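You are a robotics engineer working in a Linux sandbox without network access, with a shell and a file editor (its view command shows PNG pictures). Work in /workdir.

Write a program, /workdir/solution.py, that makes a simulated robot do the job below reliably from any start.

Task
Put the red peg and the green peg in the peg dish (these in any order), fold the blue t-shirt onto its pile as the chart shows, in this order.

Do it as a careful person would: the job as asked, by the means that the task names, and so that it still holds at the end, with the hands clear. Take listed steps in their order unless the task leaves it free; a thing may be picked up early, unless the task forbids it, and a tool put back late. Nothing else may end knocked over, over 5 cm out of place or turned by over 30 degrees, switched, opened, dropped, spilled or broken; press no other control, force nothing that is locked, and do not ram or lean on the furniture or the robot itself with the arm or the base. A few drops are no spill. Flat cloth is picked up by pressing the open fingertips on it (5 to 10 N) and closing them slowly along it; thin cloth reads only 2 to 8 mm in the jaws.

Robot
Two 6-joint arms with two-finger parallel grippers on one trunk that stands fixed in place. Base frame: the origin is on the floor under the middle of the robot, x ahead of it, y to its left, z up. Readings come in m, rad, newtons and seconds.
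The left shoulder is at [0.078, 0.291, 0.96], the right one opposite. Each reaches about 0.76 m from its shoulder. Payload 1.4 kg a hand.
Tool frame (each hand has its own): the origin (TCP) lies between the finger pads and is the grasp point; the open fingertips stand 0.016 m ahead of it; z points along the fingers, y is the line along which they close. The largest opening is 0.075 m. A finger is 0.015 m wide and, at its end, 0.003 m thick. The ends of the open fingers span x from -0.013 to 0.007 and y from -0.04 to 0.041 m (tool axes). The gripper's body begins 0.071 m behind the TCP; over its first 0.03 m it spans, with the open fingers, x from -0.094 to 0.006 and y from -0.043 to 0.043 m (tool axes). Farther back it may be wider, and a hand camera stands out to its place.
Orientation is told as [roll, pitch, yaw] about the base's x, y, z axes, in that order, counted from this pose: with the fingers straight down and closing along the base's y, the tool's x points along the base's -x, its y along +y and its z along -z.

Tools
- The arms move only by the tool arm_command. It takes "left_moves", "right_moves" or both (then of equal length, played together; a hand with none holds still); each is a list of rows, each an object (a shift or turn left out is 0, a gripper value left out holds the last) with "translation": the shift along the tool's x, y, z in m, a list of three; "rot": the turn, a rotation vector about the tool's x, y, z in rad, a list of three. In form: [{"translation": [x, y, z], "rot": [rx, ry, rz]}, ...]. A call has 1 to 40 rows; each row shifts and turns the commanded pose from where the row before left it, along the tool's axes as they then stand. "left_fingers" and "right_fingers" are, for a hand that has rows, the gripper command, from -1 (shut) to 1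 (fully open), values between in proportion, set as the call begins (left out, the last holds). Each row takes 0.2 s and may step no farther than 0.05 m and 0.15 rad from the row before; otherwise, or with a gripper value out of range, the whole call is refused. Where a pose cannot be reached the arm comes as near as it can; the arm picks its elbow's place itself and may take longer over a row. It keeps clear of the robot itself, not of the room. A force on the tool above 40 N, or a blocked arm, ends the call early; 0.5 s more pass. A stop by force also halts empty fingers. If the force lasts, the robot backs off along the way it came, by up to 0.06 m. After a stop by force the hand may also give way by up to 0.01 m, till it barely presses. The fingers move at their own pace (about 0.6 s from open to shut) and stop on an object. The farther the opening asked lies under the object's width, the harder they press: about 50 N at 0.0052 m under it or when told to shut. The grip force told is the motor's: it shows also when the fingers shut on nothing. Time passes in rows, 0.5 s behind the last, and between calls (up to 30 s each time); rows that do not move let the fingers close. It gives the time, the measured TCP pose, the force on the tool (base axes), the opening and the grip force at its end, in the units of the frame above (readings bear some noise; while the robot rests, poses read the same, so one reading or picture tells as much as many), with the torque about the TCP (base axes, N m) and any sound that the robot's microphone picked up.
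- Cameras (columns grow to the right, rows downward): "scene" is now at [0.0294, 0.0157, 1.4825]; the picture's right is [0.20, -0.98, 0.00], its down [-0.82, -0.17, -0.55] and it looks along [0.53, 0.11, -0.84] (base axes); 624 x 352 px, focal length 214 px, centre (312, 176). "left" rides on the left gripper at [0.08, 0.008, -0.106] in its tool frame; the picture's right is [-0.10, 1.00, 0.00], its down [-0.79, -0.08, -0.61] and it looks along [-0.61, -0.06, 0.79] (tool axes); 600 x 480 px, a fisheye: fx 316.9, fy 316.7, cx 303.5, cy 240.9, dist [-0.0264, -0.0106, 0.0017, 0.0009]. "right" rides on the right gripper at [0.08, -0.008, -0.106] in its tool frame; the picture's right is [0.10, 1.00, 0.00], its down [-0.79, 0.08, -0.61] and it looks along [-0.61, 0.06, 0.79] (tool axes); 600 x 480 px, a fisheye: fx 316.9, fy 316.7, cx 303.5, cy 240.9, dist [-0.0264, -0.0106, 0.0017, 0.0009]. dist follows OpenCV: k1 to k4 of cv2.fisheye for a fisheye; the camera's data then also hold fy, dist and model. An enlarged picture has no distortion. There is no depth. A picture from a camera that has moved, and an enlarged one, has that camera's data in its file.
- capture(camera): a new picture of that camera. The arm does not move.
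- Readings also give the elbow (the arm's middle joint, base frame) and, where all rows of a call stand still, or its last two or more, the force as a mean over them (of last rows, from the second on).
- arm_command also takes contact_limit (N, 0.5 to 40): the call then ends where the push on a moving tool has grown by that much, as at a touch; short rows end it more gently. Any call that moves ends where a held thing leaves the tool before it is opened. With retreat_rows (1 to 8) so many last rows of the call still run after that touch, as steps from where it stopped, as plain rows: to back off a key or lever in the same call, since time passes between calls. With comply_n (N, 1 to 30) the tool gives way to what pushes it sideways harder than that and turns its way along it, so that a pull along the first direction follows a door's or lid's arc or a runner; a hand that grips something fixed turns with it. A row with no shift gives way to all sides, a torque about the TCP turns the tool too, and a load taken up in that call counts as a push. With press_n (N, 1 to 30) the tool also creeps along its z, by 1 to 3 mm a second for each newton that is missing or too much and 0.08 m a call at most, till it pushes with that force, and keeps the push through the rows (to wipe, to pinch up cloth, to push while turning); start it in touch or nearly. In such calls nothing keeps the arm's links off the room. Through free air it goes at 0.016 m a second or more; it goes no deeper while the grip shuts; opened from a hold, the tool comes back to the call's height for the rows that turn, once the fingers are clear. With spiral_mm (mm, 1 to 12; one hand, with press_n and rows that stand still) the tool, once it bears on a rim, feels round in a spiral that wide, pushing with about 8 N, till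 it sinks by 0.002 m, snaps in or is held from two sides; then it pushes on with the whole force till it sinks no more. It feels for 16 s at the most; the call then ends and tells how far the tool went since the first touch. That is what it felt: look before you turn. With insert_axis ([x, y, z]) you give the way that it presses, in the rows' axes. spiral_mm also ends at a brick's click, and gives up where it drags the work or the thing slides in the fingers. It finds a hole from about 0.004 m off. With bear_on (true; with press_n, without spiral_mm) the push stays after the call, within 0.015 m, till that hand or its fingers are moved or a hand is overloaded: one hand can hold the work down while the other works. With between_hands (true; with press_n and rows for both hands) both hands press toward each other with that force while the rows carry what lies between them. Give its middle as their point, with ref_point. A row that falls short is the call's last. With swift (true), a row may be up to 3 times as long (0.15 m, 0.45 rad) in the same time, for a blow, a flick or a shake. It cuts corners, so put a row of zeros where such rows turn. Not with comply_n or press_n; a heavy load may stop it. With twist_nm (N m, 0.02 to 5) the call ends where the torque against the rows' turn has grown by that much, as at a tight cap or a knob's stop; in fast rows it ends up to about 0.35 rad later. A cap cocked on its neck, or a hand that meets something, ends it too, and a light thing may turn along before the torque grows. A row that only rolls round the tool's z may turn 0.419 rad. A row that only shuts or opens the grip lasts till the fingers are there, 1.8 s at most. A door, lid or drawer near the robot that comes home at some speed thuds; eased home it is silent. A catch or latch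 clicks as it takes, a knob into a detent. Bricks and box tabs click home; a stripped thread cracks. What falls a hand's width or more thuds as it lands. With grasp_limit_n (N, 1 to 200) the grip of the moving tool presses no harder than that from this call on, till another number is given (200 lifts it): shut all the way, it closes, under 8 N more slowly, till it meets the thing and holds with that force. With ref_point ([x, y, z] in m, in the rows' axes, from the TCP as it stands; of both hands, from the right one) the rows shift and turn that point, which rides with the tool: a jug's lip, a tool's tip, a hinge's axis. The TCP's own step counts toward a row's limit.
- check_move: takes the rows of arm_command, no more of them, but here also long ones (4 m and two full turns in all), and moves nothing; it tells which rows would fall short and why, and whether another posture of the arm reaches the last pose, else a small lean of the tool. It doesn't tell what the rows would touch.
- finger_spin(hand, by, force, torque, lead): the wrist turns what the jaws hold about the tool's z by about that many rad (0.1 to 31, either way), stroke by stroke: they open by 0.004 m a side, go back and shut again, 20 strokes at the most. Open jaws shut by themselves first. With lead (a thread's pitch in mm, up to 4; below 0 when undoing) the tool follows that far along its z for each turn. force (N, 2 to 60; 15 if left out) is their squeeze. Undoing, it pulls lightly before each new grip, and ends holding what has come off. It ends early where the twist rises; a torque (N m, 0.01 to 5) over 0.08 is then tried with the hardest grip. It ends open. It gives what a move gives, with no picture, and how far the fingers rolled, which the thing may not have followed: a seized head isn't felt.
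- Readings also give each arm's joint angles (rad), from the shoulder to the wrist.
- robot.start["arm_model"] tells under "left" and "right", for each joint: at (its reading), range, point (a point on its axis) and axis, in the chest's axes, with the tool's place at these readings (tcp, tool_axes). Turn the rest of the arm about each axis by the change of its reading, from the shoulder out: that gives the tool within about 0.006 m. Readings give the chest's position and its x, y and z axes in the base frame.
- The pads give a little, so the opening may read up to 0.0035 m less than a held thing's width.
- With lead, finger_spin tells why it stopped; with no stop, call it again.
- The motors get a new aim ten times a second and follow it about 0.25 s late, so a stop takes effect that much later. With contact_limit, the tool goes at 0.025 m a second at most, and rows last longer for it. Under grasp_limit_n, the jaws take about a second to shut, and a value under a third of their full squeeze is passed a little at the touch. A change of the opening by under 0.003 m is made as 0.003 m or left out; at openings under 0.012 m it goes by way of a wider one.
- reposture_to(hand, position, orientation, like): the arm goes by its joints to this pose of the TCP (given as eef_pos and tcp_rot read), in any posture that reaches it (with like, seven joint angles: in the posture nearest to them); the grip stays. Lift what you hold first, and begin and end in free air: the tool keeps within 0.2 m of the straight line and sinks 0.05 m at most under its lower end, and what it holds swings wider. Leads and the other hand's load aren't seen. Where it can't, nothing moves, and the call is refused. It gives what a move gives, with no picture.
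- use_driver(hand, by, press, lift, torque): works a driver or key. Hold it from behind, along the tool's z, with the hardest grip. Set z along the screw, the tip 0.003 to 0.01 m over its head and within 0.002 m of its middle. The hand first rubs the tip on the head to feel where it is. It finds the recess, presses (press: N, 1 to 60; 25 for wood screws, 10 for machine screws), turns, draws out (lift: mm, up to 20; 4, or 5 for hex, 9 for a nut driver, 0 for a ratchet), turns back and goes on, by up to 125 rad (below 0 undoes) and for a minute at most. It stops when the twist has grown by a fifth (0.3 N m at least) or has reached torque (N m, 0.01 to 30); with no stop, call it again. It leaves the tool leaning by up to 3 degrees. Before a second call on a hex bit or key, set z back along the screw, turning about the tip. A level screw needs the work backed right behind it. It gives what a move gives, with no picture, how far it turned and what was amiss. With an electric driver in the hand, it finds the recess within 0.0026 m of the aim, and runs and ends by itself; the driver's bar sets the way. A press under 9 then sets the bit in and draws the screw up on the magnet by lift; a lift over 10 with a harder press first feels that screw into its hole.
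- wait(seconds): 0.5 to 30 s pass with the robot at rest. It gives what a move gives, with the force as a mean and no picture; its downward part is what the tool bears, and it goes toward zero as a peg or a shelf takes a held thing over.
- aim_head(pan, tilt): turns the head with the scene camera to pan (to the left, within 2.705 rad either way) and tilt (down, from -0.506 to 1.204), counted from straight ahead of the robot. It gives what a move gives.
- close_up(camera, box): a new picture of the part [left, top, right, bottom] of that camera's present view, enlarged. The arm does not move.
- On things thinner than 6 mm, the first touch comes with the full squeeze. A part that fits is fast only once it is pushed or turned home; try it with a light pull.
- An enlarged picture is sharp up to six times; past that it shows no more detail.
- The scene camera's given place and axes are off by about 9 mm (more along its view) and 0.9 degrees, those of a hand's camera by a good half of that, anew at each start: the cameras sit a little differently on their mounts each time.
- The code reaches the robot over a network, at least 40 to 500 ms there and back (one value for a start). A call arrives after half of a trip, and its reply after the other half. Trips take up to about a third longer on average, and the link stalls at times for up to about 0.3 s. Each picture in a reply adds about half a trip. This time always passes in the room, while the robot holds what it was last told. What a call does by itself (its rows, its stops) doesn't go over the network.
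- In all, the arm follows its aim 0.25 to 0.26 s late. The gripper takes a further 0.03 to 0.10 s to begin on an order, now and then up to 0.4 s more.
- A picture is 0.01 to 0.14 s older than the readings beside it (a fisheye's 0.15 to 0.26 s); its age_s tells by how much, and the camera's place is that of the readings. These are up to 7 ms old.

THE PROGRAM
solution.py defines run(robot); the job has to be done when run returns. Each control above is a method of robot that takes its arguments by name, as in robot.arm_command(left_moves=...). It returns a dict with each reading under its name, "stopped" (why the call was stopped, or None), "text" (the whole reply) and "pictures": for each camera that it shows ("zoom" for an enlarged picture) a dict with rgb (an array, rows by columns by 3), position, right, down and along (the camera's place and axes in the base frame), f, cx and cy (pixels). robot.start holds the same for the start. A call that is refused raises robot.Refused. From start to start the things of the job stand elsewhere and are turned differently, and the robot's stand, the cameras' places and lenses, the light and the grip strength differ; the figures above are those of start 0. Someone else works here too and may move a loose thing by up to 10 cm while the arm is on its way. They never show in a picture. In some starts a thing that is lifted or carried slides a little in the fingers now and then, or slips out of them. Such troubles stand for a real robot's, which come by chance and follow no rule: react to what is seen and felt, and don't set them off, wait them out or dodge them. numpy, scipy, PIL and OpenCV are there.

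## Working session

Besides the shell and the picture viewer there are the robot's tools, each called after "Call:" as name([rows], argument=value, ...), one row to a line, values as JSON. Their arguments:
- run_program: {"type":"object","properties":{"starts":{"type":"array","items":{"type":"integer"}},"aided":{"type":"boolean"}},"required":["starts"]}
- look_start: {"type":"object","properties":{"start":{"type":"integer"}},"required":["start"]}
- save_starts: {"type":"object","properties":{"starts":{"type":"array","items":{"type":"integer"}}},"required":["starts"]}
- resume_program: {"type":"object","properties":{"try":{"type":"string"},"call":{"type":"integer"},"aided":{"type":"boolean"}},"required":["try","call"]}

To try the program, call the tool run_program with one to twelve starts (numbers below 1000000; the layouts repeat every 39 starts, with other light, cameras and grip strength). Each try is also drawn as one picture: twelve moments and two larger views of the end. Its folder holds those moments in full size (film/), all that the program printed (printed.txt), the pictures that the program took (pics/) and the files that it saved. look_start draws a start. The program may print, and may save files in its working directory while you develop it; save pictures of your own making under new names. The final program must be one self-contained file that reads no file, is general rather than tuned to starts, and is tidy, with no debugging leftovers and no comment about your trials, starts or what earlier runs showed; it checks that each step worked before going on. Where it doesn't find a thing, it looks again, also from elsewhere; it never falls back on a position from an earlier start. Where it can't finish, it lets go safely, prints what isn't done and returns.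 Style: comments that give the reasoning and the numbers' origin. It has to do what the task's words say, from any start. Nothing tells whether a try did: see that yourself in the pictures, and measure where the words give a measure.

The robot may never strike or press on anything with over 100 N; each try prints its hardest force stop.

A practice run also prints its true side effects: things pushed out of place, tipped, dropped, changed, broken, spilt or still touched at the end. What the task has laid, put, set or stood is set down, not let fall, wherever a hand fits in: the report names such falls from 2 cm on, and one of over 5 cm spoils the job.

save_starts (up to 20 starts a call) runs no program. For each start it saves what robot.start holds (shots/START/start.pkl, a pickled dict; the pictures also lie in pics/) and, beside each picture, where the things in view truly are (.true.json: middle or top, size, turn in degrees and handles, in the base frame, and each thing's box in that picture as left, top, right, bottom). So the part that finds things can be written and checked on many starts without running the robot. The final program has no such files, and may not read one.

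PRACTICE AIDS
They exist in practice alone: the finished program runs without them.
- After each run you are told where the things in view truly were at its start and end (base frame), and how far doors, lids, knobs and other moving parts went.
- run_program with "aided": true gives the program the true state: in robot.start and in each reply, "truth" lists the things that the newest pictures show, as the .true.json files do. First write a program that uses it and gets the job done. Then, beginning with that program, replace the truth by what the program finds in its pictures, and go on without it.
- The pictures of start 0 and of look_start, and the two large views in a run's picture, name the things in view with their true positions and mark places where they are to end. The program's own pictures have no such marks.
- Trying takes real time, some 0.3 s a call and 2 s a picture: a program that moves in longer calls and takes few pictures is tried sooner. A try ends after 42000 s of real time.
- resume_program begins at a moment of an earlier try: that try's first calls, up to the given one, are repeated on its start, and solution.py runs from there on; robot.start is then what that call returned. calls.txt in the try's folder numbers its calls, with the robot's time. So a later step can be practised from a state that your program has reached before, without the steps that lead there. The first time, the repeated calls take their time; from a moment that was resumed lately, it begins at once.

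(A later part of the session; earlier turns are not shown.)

```bash
cd /workdir; cat p/h_spread.py e.py tools/dev.py
```

```text
# ---------------------------------------------------------------- spreading the shirt
# The outline of half the shirt as it lies flat: distance from the middle line, height above the hem.
PATTERN = np.array([[0.04, 0], [0.148, 0], [0.15, 0.245], [0.19, 0.23], [0.245, 0.305], [0.137, 0.378], [0.052, 0.423]])
HALF_BODY, SHIRT_LENGTH = PATTERN[2, 0], PATTERN[-1, 1]
LONGEST = 0.52                                  # the shirt's diagonal: it hangs no lower than this
FOLDED_WIDTH, FOLDED_LENGTH = 0.18, 0.22        # as the chart and the pile have them
FOLD = FOLDED_WIDTH / 2 + 0.007                 # of the near side; this leaves the far side more to fold in
TOLERANCE = 0.025                               # by the task, for the size and for the edges on the pile


class Stage:
    """The place on the table where the shirt is worked on, lying sideways, with the pile and the dish.

    "out" runs across the shirt, away from the robot, and "along" to the left.
    """

    def __init__(self, body, table):
        self.body, self.table = body, table
        self.pile = find_pile(body, table)
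        self.dish = Box(body, 'dish', dish_map, DISH_SIZE, DISH_RIM, *rectangle(table.dish)[::2])
        x, y, turn = (a.ravel() for a in np.meshgrid(
            np.arange(0.25, 0.6, 0.01), np.arange(-0.36, 0.36, 0.015), np.arange(-1.0, 0.55, 0.1)))
        middle = np.stack([x, y], -1)

        def spots(outs, alongs):
            return placed(np.array(list(itertools.product(outs, alongs))), middle, turn)

        covered = spots([-0.1, 0, 0.1, 0.2, 0.25], np.linspace(-0.23, 0.23, 5))
        cost = (beyond(0.025 - sample(distance_to(table.chart), covered)).max(1)
                + 3 * beyond(0.005 - sample(table.depth, covered)).max(1)
                + 2 * beyond(0.27 - spots([-0.11], [-0.18, 0.18])[..., 0]).max(1) + 0.05 * turn ** 2)
        for hand in BOTH:
            corners = np.hstack([spots([0.137], [0.197 * SIDE[hand]]), spots([0.18], [0.14 * SIDE[hand]])])
            cost += 6 * beyond(length(corners - WAIST[hand, :2]) - 0.48).max(1) ** 2
        best = np.argmin(cost)
        self.middle, self.out, self.along = middle[best], heading(turn[best]), across(heading(turn[best]))
        self.near = max(-0.1, 0.04 - sample(table.depth, self.middle))     # loose cloth slides off an edge
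        note('stage', self.middle, turn[best], 'cost', cost[best])  #dev

    def at(self, out, along=0.0):
        """A place on the stage, as the hands reckon it."""
        offset = (self.body.offset(LEFT) + self.body.offset(RIGHT)) / 2
        return self.middle + offset + out * self.out + along * self.along

    def shirt(self, height=0.003):
        """Map of the shirt, from a picture of the stage or else of the whole table."""
        for region in (self.middle + np.array([[-0.2, -0.38], [0.36, 0.38], [-0.2, 0.38], [0.36, -0.38]]), None):
            self.view = self.body.scene(region)
            allowed = ~grown(self.pile.cover, 0.012) & ~self.table.chart & (self.table.depth > -0.06)
            if found := parts(cloth_map(self.view, TABLE + height) & allowed & (length(MAP_POINTS) < 0.95), 0.006):
                tell(self.body, 'seen')  #dev
                return found[0]
        raise Trouble('the shirt is not in sight')

    def free(self, *things):
        """Map of the distance to the chart, some other things, and the table's edge."""
        return np.minimum(distance_to(np.any([self.table.chart, *things], 0)), self.table.depth + 0.03)

    def clear(self):
        """Slide the pile and the dish out of the 0.26 m to either side that the shirt takes."""
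        for box, side, other in ((self.pile, -1, self.dish), (self.dish, 1, self.pile)):
            def gap(middle, angle):
                return np.min(side * (placed(CORNERS * box.size, middle, angle) - self.middle) @ self.along, -1)

            def cost(middle, angle):
                return (beyond(0.285 - gap(middle, angle)) + 0.2 * box.from_home(middle, angle)
                        + beyond(0.05 - sample(self.table.depth, middle)) + beyond(0.32 - middle[..., 0]))

            if gap(box.middle, box.angle) < 0.25:
                if box is self.pile:
                    box.drag(cost)
                else:
                    box.push(cost, self.free(other.map, self.shirt()))

    def restore(self):
        for box, other in ((self.pile, self.dish), (self.dish, self.pile)):
            box.push(lambda middle, angle: beyond(box.from_home(middle, angle) - 0.012), self.free(other.map))


class Lie:
    """How the shirt lies, by the outline of its far side: its hem's middle, and its ways across and up."""

    def __init__(self, cloth, stage):
        start = MAP_POINTS[cloth].mean(0) + 0.08 * stage.out, bearing(stage.out)
        edge = along_border(PATTERN, 0.016) - [0.1, 0.2]
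        # Shoulder and armpit tell best how it lies; the hem's corner or the cuff may be tucked under.
        upper, inner = edge[(edge[:, 0] < 0.11) & (edge[:, 1] > -0.1)], edge[edge[:, 0] < 0.08]
        fits = [fit_shape(cloth, upper * [1, -SIDE[hand]], *start, 0.12, 0.4) for hand in BOTH]
        self.hem_hand = int(np.argmin([fit[0] for fit in fits]))
        rough, middle, angle = fits[self.hem_hand]
        whole = fit_shape(cloth, inner * [1, -SIDE[self.hem_hand]], middle, angle, 0.012, 0.12)
        # A smooth side fits within 0.005 m, and any other outline within some 0.012 m.
        self.smooth = whole[0] < 0.0085
        middle, angle = whole[1:] if self.smooth else (middle, angle)
        self.cloth, self.out = cloth, heading(angle)
        self.up = -SIDE[self.hem_hand] * across(self.out)
        self.origin = middle - 0.1 * self.out - 0.2 * self.up
        self.sideways = (self.smooth or rough < 0.0095) and area(cloth) > 0.06
        hem = along_border(np.array([[-0.1, 1], [0.1, 1], [0.1, -1], [-0.1, -1]]) * [1, HALF_BODY], 0.016)
        self.hem_far = not self.sideways and area(cloth) > 0.09 and fit_shape(cloth, hem, *start, 0.12, 0.6)[0] < 0.0105
        point, inward, straight = straight_side(cloth, -self.out)
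        self.fold, self.inward = point, -inward
        folds = np.array([(self.at(0, up) - point) @ self.inward for up in (0.0, SHIRT_LENGTH)])
        self.neat = self.smooth and area(cloth) > 0.085 and straight > 0.22 and np.all(np.abs(folds - FOLD) < TOLERANCE)
        note('lie: misfit', rough, whole[0], 'sideways' if self.sideways else 'hem far' if self.hem_far else 'mess', 'area', area(cloth), 'hem', self.hem_hand, 'turn', np.degrees(angle), 'straight', straight, 'folds', folds, 'neat', self.neat)  #dev

    def at(self, out, up):
        return self.origin + out * self.out + up * self.up


def hanging(body, stage):
    """How far the shirt hangs below the two hands at most, and at the median; and whether its print shows."""
    view, tips = body.scene(), np.array([body.tip(hand) for hand in BOTH])
    line = np.linspace(tips[0] + at_height(0.06 * stage.along, 0.0), tips[1] - at_height(0.06 * stage.along, 0.0), 100)
    drops = np.arange(0.03, tips[0, 2] - TABLE + 0.03, 0.004)
    pixels = view.pixels(line - drops[:, None, None] * UP)
    columns, rows = np.moveaxis(np.clip(pixels, 0, np.array(view.blue.shape[::-1]) - 1).astype(int), -1, 0)
    shown = sample(grown(stage.pile.cover, 0.02).astype(float), view.cast(pixels, TABLE)) == 0
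    lowest = np.sort(np.max((view.blue[rows, columns] & shown) * drops[:, None], 0))
    suns = np.count_nonzero((view.sun[rows, columns] & shown)[drops < 0.27])
    note('hung', lowest[-3], 'median', np.median(lowest), 'low quarter', lowest[25], 'sun', suns, 'spread', length(tips[0] - tips[-1])); look(body, 'hung')  #dev
    return lowest[-3], np.median(lowest), suns > 15


def draw_taut(body, middle, way, height):
    """Lift the shirt by both hands and part them till it is taut. Returns how far apart they are."""
    lift(body, abreast(middle, way, max(spread_of(body), 0.2)), height)
    # Taut cloth holds the soft arms back by about half of a step.
    while (spread := spread_of(body)) < LONGEST - 0.03:
        carry(body, {hand: [at_height(place, TABLE + height)] for hand, place in abreast(middle, way, spread + 0.045).items()})
        note('spread', spread, 'gain', spread_of(body) - spread)  #dev
        if spread_of(body) < spread + 0.031:
            break
    return spread_of(body) - 0.015


def from_tip(stage, cloth, hands, direction=None):
    """The cloth's outline from the tip on that stands out the most in a direction, or else from the middle."""
    border, middle = outline(grown(grown(cloth, -0.007), 0.007)), MAP_POINTS[cloth].mean(0)
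    reach = length(border[:, None] - WAIST[hands, :2])
    worth = (length(border - middle) if direction is None else (border - middle) @ unit(direction))
    worth -= 2 * (beyond(reach.min(1) - PINCH_REACH - 0.01) + beyond(0.02 - sample(stage.table.depth, border))
                  + beyond(0.27 - border[:, 0]))
    return np.roll(border, -np.argmax(ndimage.uniform_filter1d(worth, 5, mode='wrap')), 0)


def pick_at(cloth, tip):
    point = within(cloth, tip)
    return point, bearing(across(tip - point)), np.pi / 2


def take_tip(body, stage, cloth, direction):
    """Pinch one tip of the lying shirt. Returns the hand that has it."""
    tip = from_tip(stage, cloth, BOTH, direction)[0]
    hand = int(np.argmin(length(tip - WAIST[:, :2])))
    pinch(body, cloth, {hand: pick_at(cloth, tip)})
    return hand


def trail(body, stage, holder, lowest):
    """Hang the shirt from one hand, and draw it out across the table till the hand is at some height."""
    way = SIDE[holder] * stage.along
    end = stage.at(stage.near + 0.12) + 0.25 * way
    lift(body, {holder: end - 0.44 * way}, LONGEST - 0.01)
    lay(body, {holder: end}, way, 0.46, 0.44, lowest)


def take_lowest(body, stage, holder):
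    """Pinch with the other hand the tip that hangs lowest from one."""
    trail(body, stage, holder, 0.07)
    other, cloth = 1 - holder, stage.shirt()
    pinch(body, cloth, {other: pick_at(cloth, from_tip(stage, cloth, [other], SIDE[other] * stage.along)[0])})
    return other


def lay_doubled(body, stage, holder, spread):
    """Lay down the shirt that hangs by opposite corners, with its lowest tips out, and let go of one of them."""
    side, other = SIDE[holder], 1 - holder
    ends = abreast(stage.at(stage.near, side * min(0.15 - spread / 2, 0)), -stage.out, spread)
    lay(body, ends, -stage.out, 0.285, np.clip(0.53 - ends[holder][0], 0.18, 0.285), 0.08)
    # The hand that keeps its grip leans out of the head's view of the cloth.
    carry(body, {other: [at_height(stage.at(stage.near + 0.03, -side * min(spread / 2, 0.17)), TABLE + 0.03)],
                 holder: [at_height(ends[holder], TABLE + 0.08)]}, wrists=[[np.r_[0, 0.6 * side * stage.along]]] * 2)
    withdraw(body, [other])


def take_neighbour(body, stage, holder):
    """Pinch the corner next to the held one, which is the farthest tip on that hand's side.

    Table shows on the line from a sleeve to the hem. Then the shoulder is taken instead, which
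    lies 0.155 m farther round; by its sleeve the shirt would hang too long to be laid down.
    """
    side, other, cloth = SIDE[holder], 1 - holder, stage.shirt()
    border = from_tip(stage, cloth, [other], stage.out + 0.3 * side * stage.along)
    tip, way = border[0], unit(body.tip(holder)[:2] - border[0])
    beside = (tip + np.linspace(0.08, 0.15, 8)[:, None, None] * way
              + np.linspace(0.015, 0.035, 5)[:, None] * side * across(way))
    light = stage.view.on_level(TABLE, stage.view.light, points=beside)[0]
    bare = np.mean((sample(cloth.astype(float), beside) < 0.5) & (light > np.log(70)))
    note('ROUND neighbour bare', bare, 'tip', tip)  #dev
    if bare > 0.25:
        border = border[::-int(side)]
        tip = border[np.argmax(length(border - tip) > 0.155)]
    pinch(body, cloth, {other: pick_at(cloth, tip)})
    return other


def take_far_end(body, stage, holder, spread):
    """Lay down sideways the shirt that hangs by one end, and pinch the other end of the holder's side."""
    side, other = SIDE[holder], 1 - holder
    way = heading(bearing(side * stage.along) + 0.15 * side)
    inward, end = side * across(way), stage.at(0.12, 0.23 * side)
    # Each stop is a distance from the end, one toward the robot, and a height. The nearer hand
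    # comes down half way, since farther on it would be under the other arm.
    stops = {holder: [(0.4, 0, 0.44), (0.4, 0, 0.395), (0.375, 0, 0.355), (0.2, 0, 0.25), (0.02, 0, 0.07)]}
    stops[other] = [(back, spread, height) for back, _, height in stops[holder][:-1]] + [(0.17, 0.75 * spread, 0.03)]
    carry(body, {hand: [at_height(end - back * way + near * inward, TABLE + height) for back, near, height in stops[hand]]
                 for hand in BOTH}, speed=0.3)
    withdraw(body, [other])
    cloth = stage.shirt()
    tip = chord(cloth, body.tip(holder)[:2] - body.offset(holder) + 0.03 * inward, way)[0]
    pinch(body, cloth, {other: (within(cloth, tip + 0.022 * way, 0.0), bearing(inward), np.pi / 2)})
    return other


def lay_toward(body, stage, ends, out, hung):
    """Lay the hanging shirt down toward the robot, till the hands are at {hand: place}, and let it go.

    A sleeve hangs up to 0.1 m lower than the body, curled toward the robot, and is brushed out over
    the table first, from as far out as the chart allows. The body is drawn 0.03 m, which smooths it.
    Returns whether the print went down.
    """
    far = min(min((stage.at(0.305) - end) @ out, sample(distance_to(stage.table.chart), end + 0.25 * out) + 0.235)
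              for end in ends.values())
    lift(body, {hand: end + far * out for hand, end in ends.items()}, hung + 0.12)
    face_down, laid = hanging(body, stage)[2], min(hung + 0.03, far - 0.025)
    lay(body, ends, -out, hung, laid, first=[(far - 0.01, hung + 0.08), (laid + 0.015, hung + 0.055)])
    look(body, 'laid')  #dev
    withdraw(body, BOTH)
    return face_down


def open_up(body, stage, newer):
    """Pass the shirt from corner to corner till it hangs by one of its sides, and lay it down.

    Both hands hold it, and the one with the older grip goes for the next corner. How the shirt
    hangs tells what they hold: by PATTERN, its median drop is under 0.22 m from a diagonal,
    0.25 to 0.34 m from a side, and more from the hem, which is 0.26 m wide between the pinches.
    """
    for _ in range(4):
        spread = draw_taut(body, stage.at(0.16), -stage.out, 0.48)
        deepest, median, _ = hanging(body, stage)
        note('ROUND', 'diagonal' if median < 0.235 else 'end' if median > 0.3 and spread < 0.31 else 'side', 'newer', newer)  #dev
        if deepest < 0.21:
            break                       # a pinch has caught two parts of the shirt
        if median < 0.235:
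            lay_doubled(body, stage, newer, spread)
            newer = take_neighbour(body, stage, newer)
        elif median > 0.3 and spread < 0.31:
            newer = take_far_end(body, stage, newer, spread)
        else:
            lay_toward(body, stage, abreast(stage.at(max(stage.near, -0.085)), -stage.out, spread), stage.out, 0.26)
            break
    put_down(body, stage)


def take_hem(body, stage, cloth):
    """Pinch both corners of a hem that lies on the far side."""
    pinch(body, cloth, {hand: pick_at(cloth, from_tip(stage, cloth, [hand], stage.out + SIDE[hand] * stage.along)[0])
                        for hand in BOTH})


def turn_over(body, stage, lie):
    """Lift the shirt by the line on which its far side is to be folded, and lay it down toward the robot.

    That turns it over, with that side and its sleeve folded in on top, and what lay creased on the
    near side falls open. Returns whether it then lies face down.
    """
    # The ridge in the fingers falls outward by some 0.015 m when it is let go. Where the shirt lies
    # narrow its near side covers that line, so then it is only taken by its edge.
    line = FOLD - 0.015 if area(lie.cloth) > 0.078 else HALF_BODY - 0.025
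    hem, shoulder = chord(lie.cloth, lie.at(line, 0.2), lie.up) + np.outer([0.018, -0.022], lie.up)
    side = (chord(lie.cloth, hem + 0.01 * lie.up, lie.out)[1] - hem) @ lie.out
    hem += np.clip(side - (HALF_BODY - line), -0.02, 0.02) * lie.out
    pinch(body, lie.cloth, {lie.hem_hand: (hem, bearing(lie.out), 0.4), 1 - lie.hem_hand: (shoulder, bearing(lie.out), 0.4)})
    # The shoulders need the most reach later on, so it is laid as far toward the hem's side as
    # leaves the near hem corner within reach of the other hand.
    shifts = SIDE[lie.hem_hand] * np.linspace(-0.06, 0.03, 10)
    corners = stage.at(-0.075, shifts[:, None] + 0.18 * SIDE[lie.hem_hand])
    shift = shifts[np.argmin(np.abs(length(corners - WAIST[1 - lie.hem_hand, :2]) - 0.56))]
    # The shoulders lie a little farther out, which leaves both hands room there when the hem comes up.
    out = heading(bearing(stage.out) + 0.07 * SIDE[lie.hem_hand])
    # It also lies as near to the robot as gives a hand 0.05 m between the far sleeve and the chart.
    room = sample(distance_to(stage.table.chart), stage.at(0.26, shift - 0.1 * SIDE[lie.hem_hand]))
    ends = abreast(stage.at(np.clip(room - 0.05, -0.027, 0) - 0.078, shift), -out, spread_of(body) + 0.012)
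    return lay_toward(body, stage, ends, out, min(HALF_BODY + line + 0.006, 0.26))


def put_down(body, stage):
    """Lay on the stage what the hands still hold up, and park them open."""
    held = [hand for hand in BOTH if holds(body, hand) and body.tip(hand)[2] > TABLE + 0.035]
    withdraw(body, [hand for hand in BOTH if hand not in held])
    with contextlib.suppress(Slip):
        if len(held) == 2:
            lay_toward(body, stage, abreast(stage.at(0.0), -stage.out, min(spread_of(body), 0.4)), stage.out, 0.26)
        elif held:
            trail(body, stage, held[0], 0.02)
    withdraw(body, BOTH)


def spread_out(body, stage):
    """Work on the shirt till it lies face down with its near side folded in."""
    face_down, turns = False, 0
    # Of a shirt that has been laid down the farthest tip is a free one; after a miss another is taken.
    directions = itertools.chain([None], itertools.cycle(stage.out + np.outer([0, 1, 0, -1], stage.along)))
    for _ in range(ROUNDS):
        lie = Lie(stage.shirt(), stage)
        if lie.neat and face_down:
            return
        face_down, turns = False, turns + 1 if lie.sideways and turns < 5 else 0
        try:
            if turns:
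                face_down = turn_over(body, stage, lie)
            elif lie.hem_far:
                take_hem(body, stage, lie.cloth)
                open_up(body, stage, RIGHT)
            else:
                open_up(body, stage, take_lowest(body, stage, take_tip(body, stage, lie.cloth, next(directions))))
        except Slip as slip:
            note('SLIP', slip)  #dev
            put_down(body, stage)
    raise Trouble('the shirt could not be spread out')


ROUNDS, PEEK, CAP, ATTEMPTS = (4 if "EMU" in globals() else 10), False, 90, 1
import types
def zoom(body, pile, tag):
    body.park(); body.scene(pile.middle + 0.17 * heading(np.arange(8) * np.pi / 4)); tell(body, tag); slabs(body)
_far = fold_far_side
def fold_far_side(*a):
    globals().update(PEEK=True, CAP=140); return _far(*a)
_hem = fold_hem_up
def fold_hem_up(*a):
    globals().update(TOLERANCE=0.07); return _hem(*a)
def side_look(body, pile):
    """hand-camera views of the pile from low angles"""
    goals = {}
    for hand in BOTH:
        tip = at_height(pile.middle + [-0.1, 0.17 * SIDE[hand]], PILE_TOP + 0.09)
        q = inverse(hand, tip, tool_axes(-0.9 * SIDE[hand], 1.0))
        if np.all(q > JOINT_MIN) and np.all(q < JOINT_MAX): goals[hand] = q
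    with contextlib.suppress(Trouble):
        body.transit(goals, opening=FULL_OPENING); peek(body, goals)
    body.park()
def main(robot):
    emu = "EMU" in globals(); flat = _os.environ.get('FLAT')
    if not flat and robot.start.get('t', 9) is not None and robot.start.get('t', 9) < 1: return _run(robot)
    if emu:
        for k, p in enumerate(EMU.pegs): p[0][:2] = np.array(EMU.L['dish'][:2]) + [0, 0.04 * k - 0.02]
    body = resumed(robot); table = Table(body); stage = Stage(body, table)
    if emu and flat:
        globals().update(TOLERANCE=0.06, ROUNDS=5)
        stage.clear(); EMU.cl.place(stage.at(0.01), bearing(int(flat) * stage.along), False); EMU.cl.settle(0.2)
        fold_shirt(body, stage)
    else:
        globals().update(PEEK=True, CAP=60)
        if area(stage.shirt()) > 0.06:
            turn_round(body, stage, fold_hem_up(body, stage, types.SimpleNamespace(hem_hand=1, up=np.array([0.05, 1.0]))))
        else: turn_round(body, stage, -stage.out)
        put_on_pile(body, stage)
    note('TRUTH', true(body)); side_look(body, stage.pile); note('ALL DONE')
# ---- development only
import time as _time, builtins as _b, pickle as _pk, traceback as _tb
np.set_printoptions(precision=3, suppress=True, linewidth=220)
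_log = open('log.txt', 'w')
_T0 = _time.time(); CAP = 55; import os as _os, re as _re; START = int(_re.findall(r'\d+', _os.getcwd())[-1])
def note(*a): _b.print('   #', *[round(float(x), 4) if isinstance(x, (float, np.floating)) else x for x in a], file=_log, flush=True)
def dump(name, img): cv2.imwrite(name + '.png', img)
class Spy:
    def __init__(s, r): s.r = r; s.start = r.start; s.Refused = r.Refused; s.n = 0; s.body = None; s.truth = r.start.get('truth'); s.cpu = _time.process_time()
    def __getattr__(s, name):
        def call(**kw):
            if _time.time() - _T0 > CAP * 60: raise TimeoutError('dev cap')
            t = _time.time(); cpu = _time.process_time() - s.cpu; r = getattr(s.r, name)(**kw); s.n += 1; s.truth = r.get('truth', s.truth)
            hs = [h for h in HANDS if h + '_moves' in kw and h + '_eef_pos' in r]
            msg = f"{s.n:3d} t={r.get('t')} cpu {cpu:.1f} real {_time.time() - t:.0f} {name} " + ' '.join(f'{k}={len(v) if "moves" in k else round(v, 2) if isinstance(v, float) else v}' for k, v in kw.items())
            for h in hs: msg += f"\n      {h[0]} p={np.array(r[h + '_eef_pos'])} F={r[h + '_contact_force']} w={r[h + '_gripper_width']}"
            for l in r['text'].split('\n'):
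                if l and not l.startswith(('t:', 'chest', 'head', 'left_', 'right_', 'left joints allow', 'right joints allow', 'stops so far')) and name not in ('capture', 'close_up'): msg += '\n      !! ' + l[:600]
            _b.print(msg, file=_log, flush=True); s.cpu = _time.process_time(); return r
        return call
def true(body, name='blue t-shirt'):
    return next((t for t in body.robot.truth or [] if t['name'] == name and 'centre' in t), None)
_send0 = Body._send
def _send1(s, path, hands, opening, **o):
    ok = _send0(s, path, hands, opening, **o)
    note('lag mm', *[((s.pose(h)[0] - forward(h, s.aim[h])[0]) * 1000).round(0) for h in hands], 'mrad', *[((s.aim[h] - s.joints()[h]) * 1000).round(0) for h in hands]); return ok
Body._send = _send1
_run = run
def run(robot):
    try: main(Spy(robot))
    except Exception: note(_tb.format_exc())
def look(body, tag):
    p = np.array([body.tip(h) for h in BOTH if np.abs(body.aim[h] - PARK[h]).max() > 0.2]); m = p.mean(0)
    c = body.wide.pixels(m - UP * max(m[2] - TABLE - 0.04, 0) / 2 + [0.04, 0, 0]); r = np.array([110, 62]) * (1.4 if m[2] > 1.05 else 1.0)
    body.robot.close_up(camera='scene', box=np.clip([c - r, c + r], 0, [624, 352]).astype(int).ravel().tolist()); tell(body, tag)
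def tell(body, tag):
    t = true(body); note('TRUE', tag, t and {k: t.get(k) for k in ('own_corners', 'neck', 'lies_open', 'top_z', 'size', 'centre', 'yaw')}, 'tips', body.tip(0), body.tip(1))
PEEK = False
def peek(body, hands):
    if PEEK:
        for h in hands: body.robot.capture(camera=HANDS[h])
def resumed(robot):
    robot.start = dict(robot.start); robot.start['pictures'] = {h: robot.capture(camera=h)['pictures'][h] for h in HANDS}
    return Body(robot)
def slabs(body): note('TRUE', [(t['name'][:6], t['centre'], t.get('yaw', t.get('turn_deg'))) for t in body.robot.truth or [] if t['name'] in ('folded blue t-shirt', 'peg dish') and 'centre' in t])
```

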